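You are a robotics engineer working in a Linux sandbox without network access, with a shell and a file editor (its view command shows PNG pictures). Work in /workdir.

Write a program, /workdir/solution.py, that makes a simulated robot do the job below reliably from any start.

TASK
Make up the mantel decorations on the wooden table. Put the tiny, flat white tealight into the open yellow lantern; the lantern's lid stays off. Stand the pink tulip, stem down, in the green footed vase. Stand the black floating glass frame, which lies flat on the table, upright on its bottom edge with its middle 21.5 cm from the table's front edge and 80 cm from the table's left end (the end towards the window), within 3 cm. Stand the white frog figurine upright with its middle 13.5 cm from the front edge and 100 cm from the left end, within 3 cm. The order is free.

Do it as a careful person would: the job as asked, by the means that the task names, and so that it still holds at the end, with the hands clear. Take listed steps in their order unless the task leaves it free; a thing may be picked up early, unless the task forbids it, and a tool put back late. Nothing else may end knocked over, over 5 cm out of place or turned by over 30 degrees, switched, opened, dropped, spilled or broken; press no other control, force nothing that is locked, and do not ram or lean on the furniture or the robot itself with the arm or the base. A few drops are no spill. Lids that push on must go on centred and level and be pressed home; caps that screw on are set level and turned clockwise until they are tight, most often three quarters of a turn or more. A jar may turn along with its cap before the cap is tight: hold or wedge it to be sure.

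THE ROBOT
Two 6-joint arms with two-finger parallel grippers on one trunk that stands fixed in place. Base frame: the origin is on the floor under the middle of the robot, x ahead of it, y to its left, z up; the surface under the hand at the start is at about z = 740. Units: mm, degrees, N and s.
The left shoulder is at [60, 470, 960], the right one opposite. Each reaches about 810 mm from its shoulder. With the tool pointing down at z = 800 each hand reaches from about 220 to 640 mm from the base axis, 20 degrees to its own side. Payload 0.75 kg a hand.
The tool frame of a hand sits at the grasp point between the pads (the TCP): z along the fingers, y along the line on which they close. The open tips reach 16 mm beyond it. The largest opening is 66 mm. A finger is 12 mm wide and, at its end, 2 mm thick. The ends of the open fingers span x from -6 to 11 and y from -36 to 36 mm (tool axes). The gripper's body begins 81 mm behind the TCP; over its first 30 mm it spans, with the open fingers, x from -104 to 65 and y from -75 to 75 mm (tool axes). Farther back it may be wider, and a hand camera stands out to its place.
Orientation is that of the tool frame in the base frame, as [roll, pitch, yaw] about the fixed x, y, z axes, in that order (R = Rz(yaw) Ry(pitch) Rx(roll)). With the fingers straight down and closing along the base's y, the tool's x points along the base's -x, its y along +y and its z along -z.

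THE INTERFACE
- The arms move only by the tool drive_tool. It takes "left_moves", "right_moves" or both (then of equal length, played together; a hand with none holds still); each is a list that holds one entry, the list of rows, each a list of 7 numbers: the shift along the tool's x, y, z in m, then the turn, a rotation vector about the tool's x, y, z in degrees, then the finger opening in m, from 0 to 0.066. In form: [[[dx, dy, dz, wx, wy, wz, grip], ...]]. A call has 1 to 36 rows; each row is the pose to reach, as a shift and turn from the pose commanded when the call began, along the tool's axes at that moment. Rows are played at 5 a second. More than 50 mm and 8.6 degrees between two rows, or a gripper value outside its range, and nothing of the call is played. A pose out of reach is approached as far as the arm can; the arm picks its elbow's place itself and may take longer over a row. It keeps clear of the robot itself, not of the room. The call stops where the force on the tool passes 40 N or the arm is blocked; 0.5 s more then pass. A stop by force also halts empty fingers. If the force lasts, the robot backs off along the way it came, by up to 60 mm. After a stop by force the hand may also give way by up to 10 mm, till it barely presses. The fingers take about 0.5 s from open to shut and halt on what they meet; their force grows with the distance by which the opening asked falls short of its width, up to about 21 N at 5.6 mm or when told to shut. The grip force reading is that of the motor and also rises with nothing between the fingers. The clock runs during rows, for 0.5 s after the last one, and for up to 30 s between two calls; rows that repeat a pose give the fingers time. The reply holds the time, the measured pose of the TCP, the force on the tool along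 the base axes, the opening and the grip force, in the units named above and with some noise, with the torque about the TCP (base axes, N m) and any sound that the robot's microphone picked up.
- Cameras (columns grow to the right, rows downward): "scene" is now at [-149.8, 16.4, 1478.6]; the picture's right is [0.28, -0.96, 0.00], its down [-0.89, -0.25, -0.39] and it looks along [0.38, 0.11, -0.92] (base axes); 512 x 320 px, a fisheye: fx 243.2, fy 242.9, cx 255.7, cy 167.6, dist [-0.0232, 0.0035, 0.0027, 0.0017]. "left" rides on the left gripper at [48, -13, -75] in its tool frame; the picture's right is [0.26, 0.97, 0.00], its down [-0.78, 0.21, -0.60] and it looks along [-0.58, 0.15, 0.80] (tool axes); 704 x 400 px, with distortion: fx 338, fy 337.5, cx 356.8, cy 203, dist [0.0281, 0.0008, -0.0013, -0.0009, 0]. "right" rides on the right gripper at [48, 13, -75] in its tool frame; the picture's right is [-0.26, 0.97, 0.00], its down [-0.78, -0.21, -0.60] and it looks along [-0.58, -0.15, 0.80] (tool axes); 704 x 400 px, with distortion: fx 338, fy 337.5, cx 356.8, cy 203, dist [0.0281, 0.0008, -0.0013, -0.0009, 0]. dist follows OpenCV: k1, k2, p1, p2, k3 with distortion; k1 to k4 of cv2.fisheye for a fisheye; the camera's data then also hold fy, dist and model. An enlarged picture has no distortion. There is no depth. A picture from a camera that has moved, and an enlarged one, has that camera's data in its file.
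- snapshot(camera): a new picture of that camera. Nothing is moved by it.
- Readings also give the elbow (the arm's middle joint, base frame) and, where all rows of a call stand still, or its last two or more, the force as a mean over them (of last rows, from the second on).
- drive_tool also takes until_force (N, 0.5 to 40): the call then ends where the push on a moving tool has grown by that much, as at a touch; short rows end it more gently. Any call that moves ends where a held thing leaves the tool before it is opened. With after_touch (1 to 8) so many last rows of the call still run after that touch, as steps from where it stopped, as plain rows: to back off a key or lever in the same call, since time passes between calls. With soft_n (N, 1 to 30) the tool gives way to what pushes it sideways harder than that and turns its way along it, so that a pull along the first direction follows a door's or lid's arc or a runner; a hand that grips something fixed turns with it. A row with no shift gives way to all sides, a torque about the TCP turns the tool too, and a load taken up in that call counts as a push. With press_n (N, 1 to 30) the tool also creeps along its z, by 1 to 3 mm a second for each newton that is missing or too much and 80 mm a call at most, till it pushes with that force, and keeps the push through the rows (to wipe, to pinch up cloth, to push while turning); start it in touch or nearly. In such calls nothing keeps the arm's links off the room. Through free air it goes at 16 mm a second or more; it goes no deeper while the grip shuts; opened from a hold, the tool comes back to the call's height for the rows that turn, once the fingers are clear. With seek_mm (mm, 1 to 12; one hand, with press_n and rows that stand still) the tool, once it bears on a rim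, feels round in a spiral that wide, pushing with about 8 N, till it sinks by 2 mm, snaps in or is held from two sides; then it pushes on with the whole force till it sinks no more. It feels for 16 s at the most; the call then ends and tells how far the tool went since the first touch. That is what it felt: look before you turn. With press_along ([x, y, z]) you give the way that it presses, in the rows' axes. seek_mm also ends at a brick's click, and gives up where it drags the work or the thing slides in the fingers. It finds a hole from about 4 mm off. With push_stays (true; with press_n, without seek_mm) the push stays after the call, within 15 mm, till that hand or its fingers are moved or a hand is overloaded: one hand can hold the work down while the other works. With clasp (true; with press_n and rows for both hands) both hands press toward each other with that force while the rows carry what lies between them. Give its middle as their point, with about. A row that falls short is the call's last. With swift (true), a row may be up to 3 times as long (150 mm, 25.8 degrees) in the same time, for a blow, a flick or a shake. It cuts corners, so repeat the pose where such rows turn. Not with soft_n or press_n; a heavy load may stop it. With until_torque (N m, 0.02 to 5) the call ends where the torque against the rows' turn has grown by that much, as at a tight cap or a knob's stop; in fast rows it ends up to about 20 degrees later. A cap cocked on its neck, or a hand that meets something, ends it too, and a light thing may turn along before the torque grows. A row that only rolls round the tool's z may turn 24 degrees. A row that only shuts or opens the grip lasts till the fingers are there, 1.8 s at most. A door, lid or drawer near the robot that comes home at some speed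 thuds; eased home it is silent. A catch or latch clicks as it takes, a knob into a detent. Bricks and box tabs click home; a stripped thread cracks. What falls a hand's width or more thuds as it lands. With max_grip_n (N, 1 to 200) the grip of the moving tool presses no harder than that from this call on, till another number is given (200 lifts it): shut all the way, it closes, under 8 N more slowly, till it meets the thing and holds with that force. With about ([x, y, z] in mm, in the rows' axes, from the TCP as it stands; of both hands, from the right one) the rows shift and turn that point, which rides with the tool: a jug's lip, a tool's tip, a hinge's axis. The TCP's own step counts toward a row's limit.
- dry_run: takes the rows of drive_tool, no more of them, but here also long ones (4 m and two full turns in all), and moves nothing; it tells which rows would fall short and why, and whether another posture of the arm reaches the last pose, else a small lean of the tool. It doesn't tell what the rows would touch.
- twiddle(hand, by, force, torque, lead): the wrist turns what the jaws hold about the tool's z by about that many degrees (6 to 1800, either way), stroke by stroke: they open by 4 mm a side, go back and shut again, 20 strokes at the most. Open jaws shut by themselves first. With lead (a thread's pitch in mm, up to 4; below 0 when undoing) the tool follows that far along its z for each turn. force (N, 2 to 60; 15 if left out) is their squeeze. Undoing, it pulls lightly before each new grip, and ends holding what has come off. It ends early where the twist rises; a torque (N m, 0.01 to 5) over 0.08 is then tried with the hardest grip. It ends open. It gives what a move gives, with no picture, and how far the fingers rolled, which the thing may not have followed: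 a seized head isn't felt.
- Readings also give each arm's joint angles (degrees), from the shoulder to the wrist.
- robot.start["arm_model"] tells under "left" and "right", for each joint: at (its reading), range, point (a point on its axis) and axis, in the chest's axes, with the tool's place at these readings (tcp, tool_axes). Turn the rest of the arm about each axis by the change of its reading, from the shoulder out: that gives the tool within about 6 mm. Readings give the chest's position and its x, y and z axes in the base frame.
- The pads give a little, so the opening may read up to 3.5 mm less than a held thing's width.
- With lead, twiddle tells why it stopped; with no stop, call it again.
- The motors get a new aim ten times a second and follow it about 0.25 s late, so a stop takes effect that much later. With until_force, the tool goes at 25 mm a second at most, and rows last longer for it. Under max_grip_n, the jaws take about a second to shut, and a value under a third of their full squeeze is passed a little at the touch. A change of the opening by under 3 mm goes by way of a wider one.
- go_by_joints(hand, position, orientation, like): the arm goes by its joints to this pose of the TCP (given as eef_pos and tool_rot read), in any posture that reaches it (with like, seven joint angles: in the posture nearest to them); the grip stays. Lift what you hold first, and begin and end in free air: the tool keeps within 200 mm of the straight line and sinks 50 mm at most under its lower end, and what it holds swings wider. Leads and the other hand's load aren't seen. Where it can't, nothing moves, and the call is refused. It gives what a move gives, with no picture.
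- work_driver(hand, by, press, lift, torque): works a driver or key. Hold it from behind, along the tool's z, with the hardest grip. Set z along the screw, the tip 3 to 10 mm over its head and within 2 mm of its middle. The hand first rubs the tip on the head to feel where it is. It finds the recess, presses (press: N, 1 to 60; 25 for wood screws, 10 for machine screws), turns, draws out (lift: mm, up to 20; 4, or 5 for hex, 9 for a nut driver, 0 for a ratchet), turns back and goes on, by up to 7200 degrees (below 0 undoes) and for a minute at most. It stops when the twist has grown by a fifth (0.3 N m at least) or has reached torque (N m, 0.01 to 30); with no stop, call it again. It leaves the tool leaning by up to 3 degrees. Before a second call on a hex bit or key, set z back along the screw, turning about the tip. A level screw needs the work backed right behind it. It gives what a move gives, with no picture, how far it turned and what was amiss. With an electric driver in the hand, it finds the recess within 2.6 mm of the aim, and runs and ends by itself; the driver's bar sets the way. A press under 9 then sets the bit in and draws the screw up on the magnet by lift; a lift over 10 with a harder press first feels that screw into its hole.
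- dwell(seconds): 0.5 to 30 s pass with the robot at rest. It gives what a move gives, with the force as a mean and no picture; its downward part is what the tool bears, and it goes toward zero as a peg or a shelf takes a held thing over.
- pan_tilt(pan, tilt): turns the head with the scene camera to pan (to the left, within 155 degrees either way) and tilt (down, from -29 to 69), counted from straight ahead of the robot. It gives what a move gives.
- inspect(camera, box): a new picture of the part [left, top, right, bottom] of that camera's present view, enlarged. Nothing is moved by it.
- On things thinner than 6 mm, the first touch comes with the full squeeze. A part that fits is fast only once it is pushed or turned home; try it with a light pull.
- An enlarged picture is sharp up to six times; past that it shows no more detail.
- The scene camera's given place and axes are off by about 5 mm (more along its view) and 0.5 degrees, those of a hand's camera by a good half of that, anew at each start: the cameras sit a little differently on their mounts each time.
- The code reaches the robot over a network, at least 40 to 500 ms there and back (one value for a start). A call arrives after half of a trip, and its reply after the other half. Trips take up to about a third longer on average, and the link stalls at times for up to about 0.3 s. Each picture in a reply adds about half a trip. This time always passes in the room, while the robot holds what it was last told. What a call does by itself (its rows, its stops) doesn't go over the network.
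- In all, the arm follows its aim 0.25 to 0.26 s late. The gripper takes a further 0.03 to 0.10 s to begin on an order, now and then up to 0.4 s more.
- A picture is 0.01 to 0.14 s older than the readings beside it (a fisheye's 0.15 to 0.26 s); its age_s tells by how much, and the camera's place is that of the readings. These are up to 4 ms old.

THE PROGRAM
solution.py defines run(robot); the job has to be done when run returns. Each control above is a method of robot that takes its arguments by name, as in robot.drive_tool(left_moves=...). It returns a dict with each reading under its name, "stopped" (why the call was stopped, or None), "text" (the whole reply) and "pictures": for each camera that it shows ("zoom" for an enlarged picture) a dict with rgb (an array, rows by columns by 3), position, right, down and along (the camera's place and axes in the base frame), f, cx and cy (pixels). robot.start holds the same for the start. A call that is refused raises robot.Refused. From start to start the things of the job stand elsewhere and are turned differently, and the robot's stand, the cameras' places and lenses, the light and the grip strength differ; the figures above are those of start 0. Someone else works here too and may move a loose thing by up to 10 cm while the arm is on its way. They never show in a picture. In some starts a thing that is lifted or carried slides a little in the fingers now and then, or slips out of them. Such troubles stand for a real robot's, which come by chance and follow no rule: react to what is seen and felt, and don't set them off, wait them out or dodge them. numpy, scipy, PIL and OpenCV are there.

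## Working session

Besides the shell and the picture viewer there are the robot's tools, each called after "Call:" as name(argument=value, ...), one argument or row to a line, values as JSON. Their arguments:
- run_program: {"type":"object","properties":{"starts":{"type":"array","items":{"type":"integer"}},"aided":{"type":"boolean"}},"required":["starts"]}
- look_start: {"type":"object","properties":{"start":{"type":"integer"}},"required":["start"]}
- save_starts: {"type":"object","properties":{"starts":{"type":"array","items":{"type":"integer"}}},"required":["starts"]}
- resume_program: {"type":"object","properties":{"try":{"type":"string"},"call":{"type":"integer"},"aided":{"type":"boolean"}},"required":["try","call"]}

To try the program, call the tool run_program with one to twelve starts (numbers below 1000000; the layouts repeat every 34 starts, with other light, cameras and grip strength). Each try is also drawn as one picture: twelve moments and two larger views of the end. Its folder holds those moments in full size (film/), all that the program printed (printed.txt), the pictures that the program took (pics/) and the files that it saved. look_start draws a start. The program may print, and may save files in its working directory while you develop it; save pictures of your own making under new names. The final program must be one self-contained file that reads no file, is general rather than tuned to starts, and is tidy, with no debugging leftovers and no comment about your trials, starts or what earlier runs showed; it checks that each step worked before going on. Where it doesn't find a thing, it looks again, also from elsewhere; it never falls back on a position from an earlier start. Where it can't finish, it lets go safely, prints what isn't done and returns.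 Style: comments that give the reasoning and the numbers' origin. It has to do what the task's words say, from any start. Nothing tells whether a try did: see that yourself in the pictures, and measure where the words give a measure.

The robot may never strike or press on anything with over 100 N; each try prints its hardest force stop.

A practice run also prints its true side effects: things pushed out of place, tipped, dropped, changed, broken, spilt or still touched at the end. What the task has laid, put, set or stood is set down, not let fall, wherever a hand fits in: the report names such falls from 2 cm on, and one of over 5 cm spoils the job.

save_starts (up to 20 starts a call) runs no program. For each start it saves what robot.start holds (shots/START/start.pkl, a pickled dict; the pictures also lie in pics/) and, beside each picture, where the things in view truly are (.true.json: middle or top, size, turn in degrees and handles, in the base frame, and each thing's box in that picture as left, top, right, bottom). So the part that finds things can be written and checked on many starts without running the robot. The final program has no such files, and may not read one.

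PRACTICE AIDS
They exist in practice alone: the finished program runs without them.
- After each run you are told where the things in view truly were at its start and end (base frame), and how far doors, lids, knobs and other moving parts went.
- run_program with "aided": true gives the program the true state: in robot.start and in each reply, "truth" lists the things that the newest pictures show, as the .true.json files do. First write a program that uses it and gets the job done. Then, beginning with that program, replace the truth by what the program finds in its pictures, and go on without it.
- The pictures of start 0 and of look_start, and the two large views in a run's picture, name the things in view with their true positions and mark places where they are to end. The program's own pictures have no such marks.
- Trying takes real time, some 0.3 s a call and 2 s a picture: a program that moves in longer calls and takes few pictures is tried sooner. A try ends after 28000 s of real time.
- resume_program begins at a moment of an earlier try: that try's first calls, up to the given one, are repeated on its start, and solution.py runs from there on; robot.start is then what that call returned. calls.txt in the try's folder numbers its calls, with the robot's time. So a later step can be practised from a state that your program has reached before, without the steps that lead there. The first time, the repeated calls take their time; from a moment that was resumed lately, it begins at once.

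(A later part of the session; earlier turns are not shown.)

```bash
cd /workdir && sed -n 1,520p solution.py
```

```text
"""Make up the mantel decorations: tealight into the lantern, tulip into the vase, frame and frog upright.

The hands lie degrees from where they are read, so arms and cameras are first calibrated on the
table's wood grain. The things are then found by fitting their outlines to colours, and every move
is planned with them as obstacles. Things may be moved or may slip at any time: a hand looks again
before it closes in, and each step is checked by sight and done again where the check fails.

Units are mm and degrees, in the robot's base frame unless a comment says otherwise.
"""

from contextlib import suppress
from itertools import product
from typing import NamedTuple

import cv2
import numpy as np
from scipy.optimize import least_squares, minimize
from scipy.spatial.transform import Rotation

TABLE_Z = 740.0                   # height of the table top, from the robot's description
UP = np.array([0.0, 0.0, 1.0])
DOWN = np.diag([-1.0, 1.0, -1.0])  # tool axes with the fingers down, closing along y
WIDE = 66.0                       # largest opening
FULL_SQUEEZE = 200                # as max_grip_n: no limit


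class Trouble(Exception):
    """A step did not work out; the caller looks again and retries or gives up."""


# ---------------------------------------------------------------- geometry

def rot_x(deg):
    c, s = np.cos(np.radians(deg)), np.sin(np.radians(deg))
    return np.array([[1, 0, 0], [0, c, -s], [0, s, c]])


def rot_y(deg):
    c, s = np.cos(np.radians(deg)), np.sin(np.radians(deg))
    return np.array([[c, 0, s], [0, 1, 0], [-s, 0, c]])


def rot_z(deg):
    c, s = np.cos(np.radians(deg)), np.sin(np.radians(deg))
    return np.array([[c, -s, 0], [s, c, 0], [0, 0, 1]])


def turn(vector):
    """Rotation matrix of a rotation vector in degrees."""
    return cv2.Rodrigues(np.radians(np.asarray(vector, float)))[0]


def turn_vector(matrix):
    return Rotation.from_matrix(matrix).as_rotvec(degrees=True)


def norm(v):
    return float(np.linalg.norm(v))


def unit(v):
    return np.asarray(v, float) / (norm(v) + 1e-12)


def heading(v):
    return float(np.degrees(np.arctan2(v[1], v[0])))


def angle_between(a, b):
    return float(np.degrees(np.arccos(np.clip(unit(a) @ unit(b), -1, 1))))


def at_height(xy, z):
    return np.array([xy[0], xy[1], z], float)


class Pose(NamedTuple):
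    """A place, and axes as the columns of a matrix; a @ b is b given in a's frame."""

    position: np.ndarray
    axes: np.ndarray = np.eye(3)

    def __matmul__(self, other):
        return Pose(self.apply(other.position), self.axes @ other.axes)

    def apply(self, points):
        return np.asarray(points, float) @ self.axes.T + self.position

    def local(self, points):
        return (np.asarray(points, float) - self.position) @ self.axes

    def inverse(self):
        return Pose(self.local(np.zeros(3)), self.axes.T)

    def shifted(self, shift):
        return Pose(self.position + np.asarray(shift, float), self.axes)

    def turned(self, matrix, about=None):
        about = self.position if about is None else about
        return Pose(about + matrix @ (self.position - about), matrix @ self.axes)


def lengths(vectors):
    return np.sqrt(np.einsum("ij,ij->i", vectors, vectors))


def to_segments(points, starts, ends):
    """For each segment (rows) and point: the distance, and how far along (0 to 1) the nearest spot is."""
    way = ends - starts
    span = (way ** 2).sum(1, keepdims=True) + 1e-9
    onto = way @ points.T - (way * starts).sum(1, keepdims=True)
    along = np.clip(onto / span, 0, 1)
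    square = lengths(points) ** 2 - 2 * starts @ points.T + (starts ** 2).sum(1, keepdims=True)
    return np.sqrt(np.abs(square + along * (along * span - 2 * onto))), along


def to_box(points, low, high):
    return lengths(np.maximum(0, np.maximum(low - points, points - high)))


# -------------------------------------------------------------- kinematics

# Link lengths and joint ranges are those of robot.start["arm_model"], without its locked
# third joint. The left arm is the mirror image of the right one.
UPPER_ARM = np.array([59.55, 0.0, 300.0])
FOREARM = 300.0
HAND = 199.7
JOINT_RANGE = np.array([[-175, 175], [-104, 70], [2, 178], [-175, 175], [-105, 126], [-175, 175.0]])
MIRROR = {"left": -1, "right": 1}
PARK = np.array([0.0, -45, 110, 0, 113, 0])  # hand high beside the head camera's view of the table


def shoulder(side):
    return np.array([60.0, -470.0 * MIRROR[side], 960.0])


def chain(side, q):
    """Elbow, wrist, TCP and tool axes at the six joint angles q."""
    s = MIRROR[side]
    axes = rot_z(s * q[0]) @ rot_y(q[1])
    elbow = shoulder(side) + axes @ UPPER_ARM
    axes = axes @ rot_y(q[2])
    wrist = elbow + axes[:, 2] * FOREARM
    axes = axes @ rot_z(s * q[3]) @ rot_y(q[4]) @ rot_z(s * q[5])
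    return elbow, wrist, wrist + axes[:, 2] * HAND, axes


def forward(side, q):
    return chain(side, q)[2:]


def inverse(side, tcp, axes, like):
    """Joint angles (elbow up, wrist nearest to `like`) for a pose, or None.

    Seven degrees are kept from each stop, for the joints' zero errors and friction, and the
    elbow stays bent by 14 degrees, where the arm still follows a straight line well.
    """
    s = MIRROR[side]
    wrist = tcp - axes[:, 2] * HAND - shoulder(side)
    upper = norm(UPPER_ARM)
    cosine = (wrist @ wrist - upper ** 2 - FOREARM ** 2) / (2 * upper * FOREARM)
    if not -1 < cosine < np.cos(np.radians(14)):
        return None
    bend = np.arccos(cosine)
    kink = np.degrees(np.arctan2(UPPER_ARM[0], UPPER_ARM[2]))
    lean = np.degrees(np.arctan2(np.hypot(wrist[0], wrist[1]), wrist[2])
                      - np.arctan2(FOREARM * np.sin(bend), upper + FOREARM * np.cos(bend)))
    m = (rot_z(heading(wrist)) @ rot_y(lean + np.degrees(bend))).T @ axes
    found = []
    for flip in (1, -1):
        q = np.array([s * heading(wrist), lean - kink, np.degrees(bend) + kink,
                      s * heading(flip * m[:2, 2]),
                      flip * np.degrees(np.arccos(np.clip(m[2, 2], -1, 1))),
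                      s * heading([-flip * m[2, 0], flip * m[2, 1]])])
        if np.all(q > JOINT_RANGE[:, 0] + 7) and np.all(q < JOINT_RANGE[:, 1] - 7):
            found.append(q)
    return min(found, key=lambda q: np.abs(q - like).sum()) if found else None


def straight(side, q, tcp, axes, step=15.0):
    """Joint path along a straight line from the joint angles q to a pose, or None."""
    tcp0, axes0 = forward(side, q)
    swing = turn_vector(axes0.T @ axes)
    count = int(max(norm(tcp - tcp0) / step, norm(swing) / 4)) + 1
    path = []
    for t in np.arange(1, count + 1) / count:
        nxt = inverse(side, tcp0 + t * (tcp - tcp0), axes0 @ turn(t * swing), q)
        if nxt is None or np.abs(nxt - q).max() > 25:   # out of reach, or the wrist would flip
            return None
        q = nxt
        path.append(q)
    return path


def joint_line(q0, q1, step=3.0):
    count = int(np.abs(q1 - q0).max() / step) + 1
    return [q0 + (q1 - q0) * t for t in np.arange(1, count + 1) / count]


def joint_lag(side, q):
    """Sag and friction of the soft joints in degrees: a joint rests at command + sag -+ friction.

    The figures were fitted to the readings after to-and-fro moves of each joint. Only the
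    shoulder's depend much on posture, through the torque of the arm's weight (N m).
    """
    elbow, wrist, tcp, _ = chain(side, q)
    out = rot_z(MIRROR[side] * q[0])[:, 0]
    lever = (np.array([elbow, wrist, tcp]) - shoulder(side)) @ out / 1000
    torque = lever @ [8.2, 8.0, 3.5]
    sag = np.array([0, 0.2 + 0.155 * torque, 0.5, 0, 0, 0])
    friction = np.array([0.22, 0.52 + 0.095 * abs(torque), 0.48, 0.22, 0.3, 0.2])
    return sag, friction


class Arm:
    """One arm, driven in true joint angles: the readings plus the calibrated zero errors."""

    def __init__(self, robot, side):
        self.robot, self.side = robot, side
        self.zero = np.zeros(6)    # true minus read joint angles
        self.mount = np.zeros(6)   # the hand camera's shift and turn on its mount, in tool axes
        self.drift = np.zeros(6)   # sag beyond joint_lag, learnt on the way; a load shows here
        self.grip = WIDE
        self.squeeze = FULL_SQUEEZE
        self.command = None        # the joint command that the next rows count from
        self.trail = []            # true joint angles passed since the last grasp
        self.balks = []            # and those at which the arm was stopped or held back
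        self._read(robot.start)

    def _read(self, reply):
        self.read = np.delete(np.array(reply[self.side + "_joint angles"], float), 2)
        self.width = float(reply[self.side + "_width"])

    @property
    def q(self):
        return self.read + self.zero

    @property
    def tcp(self):
        return forward(self.side, self.q)[0]

    @property
    def pose(self):
        return Pose(*forward(self.side, self.q))

    def anchor(self, q=None):
        """Make the command known, at the start and after a stop, by sending the arm where it is.

        With true joint angles q, the arm goes there by its joints instead.
        """
        read = self.read if q is None else q - self.zero
        self.command = read - joint_lag(self.side, read)[0] - self.drift
        tcp, axes = forward(self.side, self.command)
        try:
            self._read(self.robot.go_by_joints(
                hand=self.side, position=tcp.tolist(),
                orientation=Rotation.from_matrix(axes).as_euler("xyz", degrees=True).tolist(),
                like=np.insert(self.command, 2, 0).tolist()))
        except self.robot.Refused:
            pass   # the estimate is within the joints' friction, and `drift` takes up the rest

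    def _play(self, commands, **options):
        """Send joint commands as rows of drive_tool; return why it stopped early, or None."""
        aims, commands = [self.command, *commands], []
        for a, b in zip(aims, aims[1:]):   # a row may take 50 mm and 8.6 degrees
            step = Pose(*forward(self.side, a)).inverse() @ Pose(*forward(self.side, b))
            count = int(max(norm(step.position) / 42, norm(turn_vector(step.axes)) / 7.5)) + 1
            commands += [a + (b - a) * t for t in np.arange(1, count + 1) / count]
        for first in range(0, len(commands), 36):
            part = commands[first:first + 36]
            tcp0, axes0 = forward(self.side, self.command)
            rows = []
            for q in part:
                tcp, axes = forward(self.side, q)
                rows.append([*(axes0.T @ (tcp - tcp0) / 1000).tolist(),
                             *turn_vector(axes0.T @ axes).tolist(), self.grip / 1000])
            try:
                reply = self.robot.drive_tool(**{self.side + "_moves": [rows]}, **options)
            except self.robot.Refused as refusal:
                raise Trouble(f"a move of the {self.side} arm was refused: {refusal}") from None
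            self._read(reply)
            self.command = part[-1]
            if reply["stopped"]:
                self.anchor()
                return reply["stopped"]
        return None

    def follow(self, path, speed=150.0, learn=True):
        """Run through true joint angles at about `speed` mm/s, leading each joint by its lag."""
        knots = np.array([self.q, *path]) - self.zero
        poses = [forward(self.side, q) for q in knots]
        # A row lasts 0.2 s. Turns count 5 mm a degree, and 30 mm a row (so 6 degrees) leaves
        # room under drive_tool's limits for the lead.
        spans = [max(norm(b[0] - a[0]), 5 * norm(turn_vector(a[1].T @ b[1])), 4 * np.abs(d).max(), 1e-6)
                 for a, b, d in zip(poses, poses[1:], np.diff(knots, axis=0))]
        length = np.r_[0, np.cumsum(spans)]
        stride = min(0.2 * speed, 30.0)
        marks = np.linspace(0, length[-1], int(length[-1] / stride) + 2)
        if length[-1] > 2 * stride > 20:   # ease in and out
            marks = np.sort(np.r_[marks, 0.3 * marks[1], marks[-1] - 0.3 * marks[1]])
        points = np.array([np.interp(marks, length, knots[:, j]) for j in range(6)]).T
        commands, way, held = [], np.zeros(6), points[0].copy()
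        for q in points[1:]:
            moving = np.abs(q - held) > 0.08   # about one step of the joints' encoders
            way[moving] = np.sign(q - held)[moving]
            held[moving] = q[moving]
            sag, friction = joint_lag(self.side, q)
            commands.append(q - sag - self.drift + way * friction)
        stopped = self._play(commands + commands[-1:])
        if stopped or norm(self.tcp - forward(self.side, path[-1])[0]) > 22:   # twice the worst sag
            self.trail += path[:int(np.argmin([norm(q - self.q) for q in path]))]
            self.balks.append(self.q)
            if not stopped:
                self.anchor()
            raise Trouble(f"the {self.side} arm " + (f"was stopped: {stopped}" if stopped else "fell short of its aim"))
        self.trail += path
        miss = self.read - points[-1]
        if learn and np.abs(miss).max() < 3:   # more is no sag: a contact, or another posture
            self.drift = np.clip(self.drift + 0.6 * np.abs(way) * miss, -2, 2)

    def move(self, pose, speed=150.0, within=None, learn=True):
        """Go straight to a pose; with `within` (mm), correct until the TCP is that near."""
        for _ in range(3 if within else 1):
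            if within and norm(self.tcp - pose.position) <= within:
                return
            path = straight(self.side, self.q, *pose)
            if path is None:
                raise Trouble(f"the {self.side} arm cannot reach {np.round(pose.position)}")
            self.follow(path, speed, learn)

    def lower(self, pose):
        """Go down to a pose, or till something in the way bears the hand.

        Friction can hold a loaded arm back by a centimetre, so the aim goes on in steps of 4 mm
        for as long as the TCP is too high and still follows. The soft arm gives 1 to 2 N a mm.
        """
        height = np.inf
        for beyond in (0, 4, 8, 12):
            self.move(pose.shifted(-beyond * UP), 25, learn=False)
            if self.tcp[2] < pose.position[2] + 1.5 or self.tcp[2] > height - 1.2:
                return
            height = self.tcp[2]

    def relax(self):
        """Neither press nor bear a load any more, so that the hand stays put when it opens."""
        self.drift = np.zeros(6)
        self.follow([self.q], learn=False)

    def set_grip(self, opening, squeeze=FULL_SQUEEZE):
        """Tell the fingers an opening in mm, and a force in N not to pass; return the width they stop at."""
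        options = {"max_grip_n": squeeze} if squeeze != self.squeeze else {}
        self.grip, self.squeeze = float(np.clip(opening, 0, WIDE)), squeeze
        self._play([self.command] * (2 if squeeze == FULL_SQUEEZE else 8), **options)
        return self.width

    def rest(self, seconds=0.5):
        self._read(self.robot.dwell(seconds=seconds))


# ----------------------------------------------------------------- cameras

class View:
    """A picture with its camera's place; `axes` has the rows right, down and along."""

    def __init__(self, picture):
        self.rgb = np.asarray(picture["rgb"])
        self.position = np.array(picture["position"], float)
        self.axes = np.array([picture["right"], picture["down"], picture["along"]], float)
        self.focal = np.array([picture["f"], picture.get("fy", picture["f"])], float)
        self.centre = np.array([picture["cx"], picture["cy"]], float)
        self.dist = picture.get("dist")
        self.fisheye = picture.get("model") == "fisheye"
        self.given = self.position, self.axes

    def _lens(self, xy):
        if self.dist is None:
            return xy
        k, r2 = self.dist, (xy ** 2).sum(1, keepdims=True)
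        if self.fisheye:
            r = np.sqrt(r2) + 1e-9
            t = np.arctan(r)
            return xy / r * t * (1 + k[0] * t ** 2 + k[1] * t ** 4 + k[2] * t ** 6 + k[3] * t ** 8)
        skew = np.array([k[3], k[2]])
        return xy * (1 + k[0] * r2 + k[1] * r2 ** 2 + k[4] * r2 ** 3 + 2 * (xy @ skew)[:, None]) + r2 * skew

    def depth(self, points):
        return (np.atleast_2d(points) - self.position) @ self.axes[2]

    def pixels(self, points):
        local = (np.atleast_2d(points) - self.position) @ self.axes.T
        xy = np.clip(local[:, :2] / np.maximum(local[:, 2:], 1.0), -4, 4)
        return self._lens(xy) * self.focal + self.centre

    def rays(self, pixels):
        seen = (np.atleast_2d(pixels) - self.centre) / self.focal
        xy = seen.copy()
        for _ in range(6):
            xy += seen - self._lens(xy)
        return np.c_[xy, np.ones(len(xy))] @ self.axes

    def on_level(self, pixels, z):
        return hit_level(self.position, self.rays(pixels), z)

    def shows(self, points, margin=2):
        uv = self.pixels(points)
        size = np.array(self.rgb.shape[1::-1])
        return np.all((uv >= margin) & (uv <= size - 1 - margin), axis=1) & (self.depth(points) > 10)


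def hit_level(origin, rays, z):
    return origin + rays * ((z - origin[2]) / rays[:, 2])[:, None]


def sample(image, pixels):
    """Bilinear values of an image at pixels of shape (rows, columns, 2)."""
    return cv2.remap(image, pixels.astype(np.float32), None, cv2.INTER_LINEAR)


def place_hand_view(view, side, read, zero, mount):
    """True place and axes of a hand camera that was read at the joint angles `read`."""
    tcp0, axes0 = forward(side, read)
    tcp, axes = forward(side, read + zero)
    position, camera = view.given
    return (tcp + axes @ (axes0.T @ (position - tcp0) + mount[:3]),
            camera @ axes0 @ (axes @ turn(mount[3:])).T)


def place_head_view(view, error):
    position, camera = view.given
    return position + error[:3], camera @ turn(error[3:]).T


# The table map is a top view at 1 mm a pixel: rows along x, columns along y. It covers
# all of the table that the hand cameras see.
MAP_ORIGIN = np.array([140.0, -950.0])
MAP_SHAPE = (720, 1900)


def top_view(view, origin=MAP_ORIGIN, shape=MAP_SHAPE, z=TABLE_Z):
    """The picture projected on a level plane, and where that is valid."""
    grid = np.mgrid[:shape[0], :shape[1]].reshape(2, -1).T + origin
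    points = np.c_[grid, np.full(len(grid), z)]
    uv = view.pixels(points)
    valid = np.all((uv >= 2) & (uv <= np.array(view.rgb.shape[1::-1]) - 3), axis=1)
    return sample(view.rgb, uv.reshape(*shape, 2)), valid.reshape(shape)


def mosaic(tiles):
    """Head pictures joined on the table map, as one view straight down; black where none shows."""
    image = np.zeros((*MAP_SHAPE, 3), np.uint8)
    for tile in tiles:
        part, inside = top_view(tile)
        image[inside] = np.maximum(part[inside], 1)
    position = np.mean([tile.position for tile in tiles], axis=0)
    cy, cx = position[:2] - MAP_ORIGIN
    return View({"rgb": image, "position": position, "right": (0, 1, 0), "down": (1, 0, 0), "along": -UP,
                 "f": position[2] - TABLE_Z, "cx": cx, "cy": cy})


def grain(image, valid):
    """Fine detail at even contrast, so that two cameras' pictures of the wood compare."""
    weight = valid.astype(np.float32)
    grey = np.log(image.astype(np.float32).mean(2) + 8) * weight
    fine, coarse = (cv2.GaussianBlur(grey, (0, 0), s) / (cv2.GaussianBlur(weight, (0, 0), s) + 1e-4)
                    for s in (0.9, 4))
    detail = (fine - coarse) * weight
    return detail / np.sqrt(cv2.GaussianBlur(detail ** 2, (0, 0), 6) + 0.008 ** 2)


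def match_grain(view, table_grain, search, tolerance):
    """Pairs of table points, as a hand view and as the map place them; None if too few agree.

    Things that stand up from the table do not fit the plane's homography and drop out.
    """
    half = 16
    middle = view.on_level(view.centre, TABLE_Z)[0, :2] * 0.6 + view.position[:2] * 0.4
    low = np.clip(np.round(middle - MAP_ORIGIN - 380), 0, np.array(MAP_SHAPE) - 100).astype(int)
    shape = tuple(np.minimum(760, np.array(MAP_SHAPE) - low))
    image, valid = top_view(view, MAP_ORIGIN + low, shape)
    lit = image.max(2) > 0.45 * np.median(image[valid].max(1)) if valid.any() else valid
    valid &= cv2.erode(lit.astype(np.uint8), np.ones((7, 7))) > 0   # leaves out the black fingers
    own = grain(image, valid)
    filled = cv2.blur(valid.astype(np.float32), (2 * half + 1,) * 2)
    pairs = []
    for i in range(half, shape[0] - half, 20):
        for j in range(half, shape[1] - half, 20):
            if filled[i, j] < 0.9:
                continue
            a, b = np.maximum(low + [i, j] - half - search, 0)
            c, d = low + [i, j] + half + search + 1
            score = cv2.matchTemplate(table_grain[a:c, b:d], own[i - half:i + half + 1, j - half:j + half + 1],
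                                      cv2.TM_CCOEFF_NORMED)
            _, best, _, (v, u) = cv2.minMaxLoc(score)
            if best > 0.45 and 0 < u < score.shape[0] - 1 and 0 < v < score.shape[1] - 1:
                peak = [0.5 * (lo - hi) / (lo - 2 * best + hi - 1e-9)
                        for lo, hi in ((score[u - 1, v], score[u + 1, v]), (score[u, v - 1], score[u, v + 1]))]
                pairs.append([low[0] + i, low[1] + j, a + u + half + peak[0], b + v + half + peak[1]])
    if len(pairs) < 25:
        return None
    pairs = np.array(pairs).reshape(-1, 2, 2) + MAP_ORIGIN
    agree = cv2.findHomography(pairs[:, 0], pairs[:, 1], cv2.RANSAC, tolerance, maxIters=4000)[1]
    if agree is None or agree.sum() < 25:
        return None
    pairs = pairs[agree.ravel() > 0]
    return np.concatenate([pairs, np.full((len(pairs), 2, 1), TABLE_Z)], axis=2)


class Eyes:
    """The three cameras, calibrated against each other and the arms on the table's wood grain.

    The hands lie degrees from where they are read, mostly through zero errors of the joints.
    A patch of grain seen by a hand camera and by the head camera must be one point of the
    table; from some hundred such points come the zero errors and the cameras' mounting errors.
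    """

    def __init__(self, robot, arms):
        self.robot, self.arms = robot, arms
        self.error = np.zeros(6)   # the head camera's shift and turn, in base axes
        self.sightings = []
        robot.pan_tilt(pan=0, tilt=52)   # centres the table's front half; the head then stays put
```

```bash
cd /workdir && wc -l src/*.py && cat mk.sh && sed -n 1,420p src/f_job.py
```

```text
   630 src/a_core.py
   197 src/b_shapes.py
   431 src/c_seeing.py
   155 src/d_room.py
   381 src/e_plans.py
   466 src/f_job.py
  2260 total
cd /workdir; if [ "$1" = dev ]; then cat src/*.py dev/wrap.py > solution.py; else cat src/*.py > solution.py; fi; python -m py_compile solution.py && python -m pyflakes solution.py 2>/dev/null; wc -l solution.py


# --------------------------------------------------------------------- job

# The tealight comes before the tall tulip, and the frame lies on the frog's place.
STEPS = ("the tealight into the lantern", "the tulip into the vase", "the frame upright at its place",
         "the frog at its place")


def get_ready(robot):
    """Park the arms, then calibrate them and the cameras on the table's grain."""
    arms = {side: Arm(robot, side) for side in MIRROR}
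    for arm in arms.values():
        arm.anchor()
        arm.follow(joint_line(arm.q, PARK))
    eyes = Eyes(robot, arms)
    eyes.survey()
    for side, arm in arms.items():
        matched = 0
        for tcp, lean, spin in SIGHTS[side]:
            arm.follow(joint_line(arm.q, inverse(side, np.array(tcp, float), turn(lean) @ rot_z(spin) @ DOWN, arm.q)))
            matched += eyes.sight(arm, eyes.hand(arm))
        arm.follow(joint_line(arm.q, PARK))
        if matched < 3:   # fewer do not tell six zero errors from the camera's mounting
            raise Trouble(f"the {side} hand camera could not be calibrated")
    if eyes.calibrate() > 3:
        raise Trouble("the cameras do not agree about the table")
    return eyes


class Hold:
    """A thing in a hand."""

    def __init__(self, scene, arm, thing, opening):
        self.scene, self.arm, self.thing, self.opening = scene, arm, thing, opening
        self.width, self.source = arm.width, thing.pose
        self.grasp = thing.pose.inverse() @ arm.pose
        thing.resting, arm.trail = False, [arm.q]

    def mover(self, spared=()):
        return Mover(self.scene, self.arm.side, self.width + 6, spared, self.thing, self.grasp)

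    @property
    def lost(self):
        return self.arm.width < self.width / 2 - 1

    def follow(self):
        """Check that the thing is still there, and bring its pose up to date."""
        if self.lost:
            raise Trouble(f"the {self.thing.name} has slipped out of the fingers")
        self.thing.pose = self.arm.pose @ self.grasp.inverse()


class Job:
    """The four steps, each with its check, and the moves they are made of."""

    def __init__(self, eyes):
        self.arms, self.scene = eyes.arms, Scene(eyes)
        self.hold = None
        self.worked = False   # whether a hand was at work in this round
        self.finished = set()

    # Moving

    def leave(self, arm, mover):
        """Get out into open air."""
        if mover.gaps(arm.q)[1] < 30:
            arm.follow(mover.best_out(arm.q).path, 80)

    def go(self, arm, mover, goal):
        """Through open air to some joint angles."""
        self.leave(arm, mover)
        arm.follow(mover.route(arm.q, goal), 120 if self.hold else 150)
        if np.abs(arm.q - goal).max() > 10:   # rows are tool poses: the wrist may have gone the other way round
            arm.anchor(goal)
        if np.abs(arm.q - goal).max() > 10:
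            raise Trouble(f"the {arm.side} arm did not take the planned posture")

    def park(self, but=None):
        for arm in self.arms.values():
            if arm is not but and np.abs(arm.q - PARK).max() > 6:
                self.go(arm, Mover(self.scene, arm.side, arm.width), PARK)

    def come_in(self, arm, mover, way, target, halt, look):
        """Go along a way to its pose, with a look at its start and `halt` steps before its end.

        The way moves along with the target. Returns False where a look calls for a new plan:
        the target was moved, or something else has come too near.
        """
        planned, known, here = target.pose, set(self.scene.known()), len(way.path) - 1
        aim = np.zeros(3) if target.shape is TULIP else planned.local(way.pose.position)   # the tulip may roll
        for stop in sorted({min(halt, here), 0} - {here} | {0}, reverse=True):
            if not look() or not known <= set(self.scene.known()):
                return False
            change = (Pose(target.pose.apply(aim), turn_on_table(target.shape, planned, target.pose))
                      @ Pose(-planned.apply(aim)))
            poses = [change @ Pose(*forward(arm.side, q)) for q in way.path[here::-1]]
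            ahead = mover.trace(arm.q, poses)
            if ahead is None or ahead[1] < min(way.gap, 8) - 3 or norm(poses[0].position - arm.tcp) > 12:
                return False
            last = max(stop, 1)   # the last step may end in a touch, and is not learnt from
            arm.follow(mover.trace(arm.q, poses[:max(here - last, 0) + 1])[0], 70)
            arm.move(poses[max(here - last, 0)], 40, within=1.2)
            here = stop
        arm.move(poses[-1], 30, learn=False)
        return True

    # Finding

    def find(self, *things):
        """Make sure of some things' places: by a close look, a look over the table, then from above."""
        scene = self.scene
        for thing in things:
            if thing.pose is not None:
                scene.look_round(thing.pose.position, radius=1)
        if all(thing.pose is not None and thing.seen for thing in things):
            return
        self.park()
        scene.look_everywhere()
        for thing in things:
            spots = [scene.on_table(150, from_left) for from_left in range(250, 1500, 200)]
            if thing.pose is not None:
                spots = [thing.pose.position] + sorted(spots, key=lambda spot: norm(spot - thing.pose.position))
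            for spot in spots:
                look = None if thing.seen else self.look_down(spot)
                for other in scene.things if look else ():
                    if other is thing or other.pose is None:
                        scene.update(other, [look])
            if not thing.seen:
                raise Trouble(f"the {thing.name} is not to be seen")

    def post(self, side, eye, point):
        """Put a hand camera at `eye`, facing a point; return its arm, or None if it cannot get there."""
        arm, way = self.arms[side], viewpoint(self.scene, side, eye, point)
        if way is None:
            return None
        self.go(arm, Mover(self.scene, side, WIDE), way.path[-1])
        arm.set_grip(WIDE)
        return arm

    def look_down(self, point):
        """A hand camera's look from 15 cm above the lantern's height; None if no hand gets there."""
        for side in sides_by_nearness(point):
            self.park(but=self.arms[side])
            arm = self.post(side, at_height(point, TABLE_Z + LANTERN.height + 150), point)
            if arm is not None:
                return self.scene.by_hand(arm)
        return None

    def watch_vase(self):
        """Post the far hand high on its own side, where it looks across the head's line of sight."""
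        side = sides_by_nearness(self.scene.vase.pose.position)[1]
        watcher = self.post(side, shoulder(side) + [420, 150 * MIRROR[side], 200],
                            self.scene.vase.pose.position + UP * 300)
        if watcher is None:
            raise Trouble("no hand can watch the vase")
        return watcher

    # Taking and letting go

    def take(self, thing, planner, widths, *others):
        """Take a thing up, with a grip of a width within `widths`; `others` are needed for its plan."""
        scene = self.scene
        stance = thing.pose and nearest_rest(thing).axes[2]
        for _ in range(5):
            self.find(thing, *others)
            if stance is not None and thing is not scene.tulip and angle_between(stance, thing.pose.axes[2]) > 45:
                raise Trouble(f"the {thing.name} has tipped over")
            pick = planner(scene)
            arm, mover = self.arms[pick.side], Mover(scene, pick.side, pick.opening, [thing])
            self.park(but=arm)
            self.go(arm, Mover(scene, pick.side, max(arm.width, pick.opening)), pick.way.path[-1])
            arm.set_grip(pick.opening)

            def look():
                scene.look_round(arm.tcp, arm)
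                return thing.pose is not None

            if self.come_in(arm, mover, pick.way, thing, 3, look):
                break
        else:
            raise Trouble(f"the {thing.name} could not be approached")
        if not widths[0] <= arm.set_grip(0) <= widths[1]:
            width = arm.width
            self.open_fingers(arm, pick.opening)
            raise Trouble(f"the fingers closed to {width:.0f} mm: that is not the {thing.name}")
        self.hold = Hold(scene, arm, thing, pick.opening)
        return self.hold

    def open_fingers(self, arm, opening):
        """Ease the grip first, so that the thing settles between the fingers, then open."""
        if arm.grip == 0:
            arm.set_grip(arm.width + 5)
            arm.rest()
        for _ in range(3):
            if arm.set_grip(max(opening, arm.grip)) > opening - 4:
                return
        raise Trouble(f"the {arm.side} fingers do not open")

    def release(self, opening, back, resting=True):
        """Let the held thing go and draw the fingers back along themselves."""
        hold, self.hold = self.hold, None
        hold.thing.pose, hold.thing.resting = hold.arm.pose @ hold.grasp.inverse(), resting
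        if resting:
            hold.thing.pose = nearest_rest(hold.thing)
        pose = hold.arm.pose
        if not hold.lost:   # opening would knock over what has slipped out
            hold.arm.relax()
            self.open_fingers(hold.arm, opening)
        hold.arm.move(backed_off(pose, back), 40, learn=False)

    def bring(self, vessel, planner, halt, look, spared=()):
        """Bring the held thing into a vessel, with new plans while the looks call for them."""
        hold = self.hold
        for _ in range(5):
            if vessel.pose is None:
                self.scene.look_everywhere()
            way = vessel.pose and planner(self.scene, hold.arm.side, hold.grasp)
            if way is None:
                break
            self.go(hold.arm, hold.mover(), way.path[-1])
            if self.come_in(hold.arm, hold.mover(spared), way, vessel, halt, look):
                hold.follow()
                return way
        raise Trouble(f"the {hold.thing.name} could not be brought to the {vessel.name}")

    def hover(self, spots):
        """Take the held thing through open air to just above the best of some spots; return that spot."""
        hold, arm = self.hold, self.hold.arm
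        way = laying(self.scene, hold.thing, arm.side, hold.grasp, hold.opening, spots)
        if way is None:
            raise Trouble(f"there is no room to set the {hold.thing.name} down")
        self.go(arm, hold.mover(), way.path[-1])
        hold.follow()
        arm.follow(way.path[:0:-1], 70)
        arm.move(Pose(*forward(arm.side, way.path[1])), 40, within=1.5)
        return way.pose @ hold.grasp.inverse()

    def carry(self, planner):
        """Take the held thing low over the table to just above its goal; return that goal."""
        hold, arm = self.hold, self.hold.arm
        carry = planner(self.scene, arm.side, hold.grasp, arm.q, hold.source)
        if carry is None:
            raise Trouble(f"the way for the {hold.thing.name} is blocked")
        arm.follow(carry.path, 60)
        return carry.goal

    def set_down(self, goal, opening, press=3):
        """Aim `press` mm too low, so that the thing touches before it is let go."""
        hold = self.hold
        hold.follow()
        hold.arm.lower((goal @ hold.grasp).shifted(-press * UP))
        self.release(opening, 50)

    def put_back(self):
        """Return the held thing the way it came; if that is barred in mid-air, set it on a free spot nearby."""
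        hold, arm, thing = self.hold, self.hold.arm, self.hold.thing
        try:
            arm.follow(arm.trail[::-1], 80, learn=False)
            arm.balks.append(arm.q)   # this grasp led nowhere
        except Trouble:
            thing.pose = arm.pose @ hold.grasp.inverse()
            if not hold.lost and thing.points()[:, 2].min() > TABLE_Z + 15:
                rest = nearest_rest(thing) if thing.shape is FRAME else hold.source   # a raised frame has to stand
                spots = [(pose, 0.02 * norm(pose.position - thing.pose.position))
                         for pose in anywhere(self.scene, thing, rest)]
                arm.lower(self.hover(spots) @ hold.grasp)

    def recover(self):
        """After trouble: put down what is still held, get the hands clear and look again."""
        hold = self.hold
        if hold is not None:
            hold.arm.rest()
            if not hold.lost:
                self.put_back()
            self.release(hold.opening, STEP)
        self.park()
        self.scene.look_everywhere()

    # The steps

    def put_tealight(self):
        """Where the hand has no room over it, the tealight is first fetched out from the side."""
        scene = self.scene
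        self.find(scene.tealight, scene.lantern)
        if cramped(scene, tealight_pick):
            with suppress(NoRoom):
                hold = self.take(scene.tealight, tealight_side_pick, (32, 42), scene.lantern)
                self.set_down(self.hover(tealight_berths(scene, hold.source)), hold.opening, press=0)
                self.park()
        hold = self.take(scene.tealight, tealight_pick, (32, 42), scene.lantern)
        arm = hold.arm

        def look():
            hold.follow()
            scene.look_round(arm.tcp, arm, radius=150)
            return scene.lantern.pose is not None

        way = self.bring(scene.lantern, tealight_drop, 3, look)
        self.hold, scene.tealight.pose = None, scene.lantern.pose
        self.open_fingers(arm, hold.width + 5)
        arm.follow(way.path[1:], 70)

    def tealight_done(self):
        scene = self.scene
        if scene.tealight.resting and scene.tealight.pose is not None:
            return False
        self.find(scene.lantern)
        look = self.look_down(scene.lantern.pose.position)
        done = look is not None and scene.tealight_in_lantern(look)
        scene.tealight.resting, scene.tealight.pose = not done, scene.lantern.pose if done else None
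        return done

    def look_at_tulip(self, watcher):
        """Measure the held tulip and what is under it; False if it hangs otherwise than was planned."""
        scene, hold = self.scene, self.hold
        hold.follow()
        scene.look_round(hold.arm.tcp, radius=150)
        seen = scene.held_tulip(watcher)
        if seen is None:
            raise Trouble("the tulip is not seen in the fingers")
        # The neck leaves 22 mm round the stem, and half of that may be used up.
        if norm(seen.apply(STEM_END) - scene.tulip.pose.apply(STEM_END)) > 11:
            scene.tulip.pose, hold.grasp = seen, seen.inverse() @ hold.arm.pose
            return False
        return scene.vase.pose is not None

    def put_tulip(self):
        """Where the hand has no room at the bloom, the tulip is first laid aside by its stem."""
        scene = self.scene
        self.find(scene.tulip, scene.vase)
        if cramped(scene, tulip_pick):
            with suppress(NoRoom):
                hold = self.take(scene.tulip, stem_pick, (0, 8), scene.vase)
                # The tips stay off the table as they open.
                self.set_down(self.hover(tulip_berths(scene, hold.source)), hold.opening, press=-4)
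                self.park()
        arm = self.take(scene.tulip, tulip_pick, (10, 36), scene.vase).arm
        over_rim = int((VASE.height - VASE_FLOOR) / STEP) + 2
        watcher = self.watch_vase()
        self.bring(scene.vase, tulip_insertion, over_rim, lambda: self.look_at_tulip(watcher), [scene.vase])
        way_off = off_the_bloom(arm.pose)
        self.release(WIDE, STEP, resting=False)
        for pose in way_off:
            arm.move(pose, 50, learn=False)
        mover = Mover(scene, arm.side, WIDE)
        mover.shunned = [Thing("leaning tulip", SWAY, scene.vase.pose)]
        self.go(arm, mover, PARK)

    def tulip_done(self):
        scene = self.scene
        if scene.tulip.resting and scene.tulip.pose is not None:
            return False
        self.park(but=self.arms[sides_by_nearness(scene.vase.pose.position)[1]])
        self.find(scene.vase)
        done = scene.tulip_in_vase(self.watch_vase())
        scene.tulip.resting, scene.tulip.pose = not done, scene.tulip.pose if done else None
        return done

    def stands_at(self, thing, place, upright):
        """Within 18 mm: that leaves 12 of the task's 30 for the errors of the table's edges and the fit."""
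        self.park()
        self.find(thing)
        return thing.pose.axes[2, upright] > 0.9 and norm((thing.pose.position - self.scene.on_table(*place))[:2]) < 18

    def put_frame(self):
        """A frame whose top rail is out of reach, or too close to something, is first pulled clear."""
        if cramped(self.scene, frame_pick):
            with suppress(NoRoom):
                hold = self.take(self.scene.frame, frame_pull_pick, (12, 23))
                self.set_down(self.carry(frame_pull), hold.opening, press=0)
                self.park()
        self.take(self.scene.frame, frame_pick, (12, 23))
        self.set_down(self.carry(frame_carry), WIDE)

    def frame_done(self):
        return self.stands_at(self.scene.frame, FRAME_PLACE, 1)

    def look_at_frog(self):
        """Measure the held frog if it can be seen; return by how many degrees it has turned in the fingers."""
        hold, frog = self.hold, self.scene.frog
        hold.follow()
        before = frog.pose
        frog.pose = self.scene.held_frog(hold.arm) or before
        hold.grasp = frog.pose.inverse() @ hold.arm.pose
        return norm(turn_vector(frog.pose.axes @ before.axes.T))

    def stand_frog(self, goal):
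        """Set the frog down so that it does not rock over backwards as it settles from its forward lean.

        A finger behind its head lets it down gently. Fingers beside the head do not, so they loosen
        to 1 N and slide down the head: that presses it flat, and their friction takes up the swing.
        """
        hold, arm = self.hold, self.hold.arm
        arm.move(goal.shifted(10 * UP) @ hold.grasp, 40)
        hold.follow()
        arm.lower(goal.shifted(-4 * UP) @ hold.grasp)
        if abs(hold.grasp.axes[0, 1]) < 0.45:
            arm.set_grip(0, squeeze=1)
            arm.move(arm.pose.shifted(-9 * UP), 12, learn=False)
        self.release(WIDE, 50)

    def put_frog(self):
        """A frog that has tipped over is stood up on the way, after a pull to where there is room for that."""
        scene, frog = self.scene, self.scene.frog
        if not stands(frog.pose) and cramped(scene, frog_raising_pick):
            with suppress(NoRoom):
                hold = self.take(frog, frog_leg_pick, (9, 30))
                # It swings about the leg, so that its body is on the table before the hand is down.
                self.set_down(self.carry(low_carry(frog_berths(scene, hold.source))), hold.opening, press=-9)
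                self.park()
        if stands(frog.pose):
            self.take(frog, frog_pick, (28, 50))
            goal = self.carry(low_carry(frog_spots(scene)[::2]))
        else:
            arm = self.take(frog, frog_raising_pick, (28, 50)).arm
            arm.move(backed_off(arm.pose, STEP), 40)
            self.look_at_frog()   # it rolls as the fingers close
            goal = self.hover(frog_spots(scene))
        if self.look_at_frog() > 12:   # more is not made good so close to the table
```

```bash
cd /workdir && sed -n 420,900p src/f_job.py
```

```text
        if self.look_at_frog() > 12:   # more is not made good so close to the table
            goal = self.hover(frog_spots(scene))
            self.look_at_frog()
        self.stand_frog(goal)

    def frog_done(self):
        return self.stands_at(self.scene.frog, FROG_PLACE, 2)

    def work(self):
        """Go over the steps until one round finds them all done."""
        steps = [(self.tealight_done, self.put_tealight), (self.tulip_done, self.put_tulip),
                 (self.frame_done, self.put_frame), (self.frog_done, self.put_frog)]
        self.scene.look_everywhere()
        for tries in (4, 3, 2, 0):
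            self.worked = False
            for name, step in zip(STEPS, steps):
                self.see_to(name, *step, tries)
            if not self.worked:
                break
        self.park()

    def see_to(self, name, done, do, tries):
        """Do a step until its check passes, that many times at the most."""
        self.finished.discard(name)
        for attempt in range(tries + 1):
            try:
                if done():
                    self.finished.add(name)
                    return
                if attempt < tries:
                    self.worked = True
                    do()
            except Trouble as trouble:
                print(f"Putting {name}: {trouble}.")
                self.worked = True
                self.recover()


def run(robot):
    job = None
    try:
        job = Job(get_ready(robot))
        job.work()
    except (Trouble, robot.Refused) as trouble:
        print(f"Stopping: {trouble}.")
    left = [name for name in STEPS if job is None or name not in job.finished]
    print("Not done: putting " + "; ".join(left) + "." if left else "All four decorations are in place.")
```

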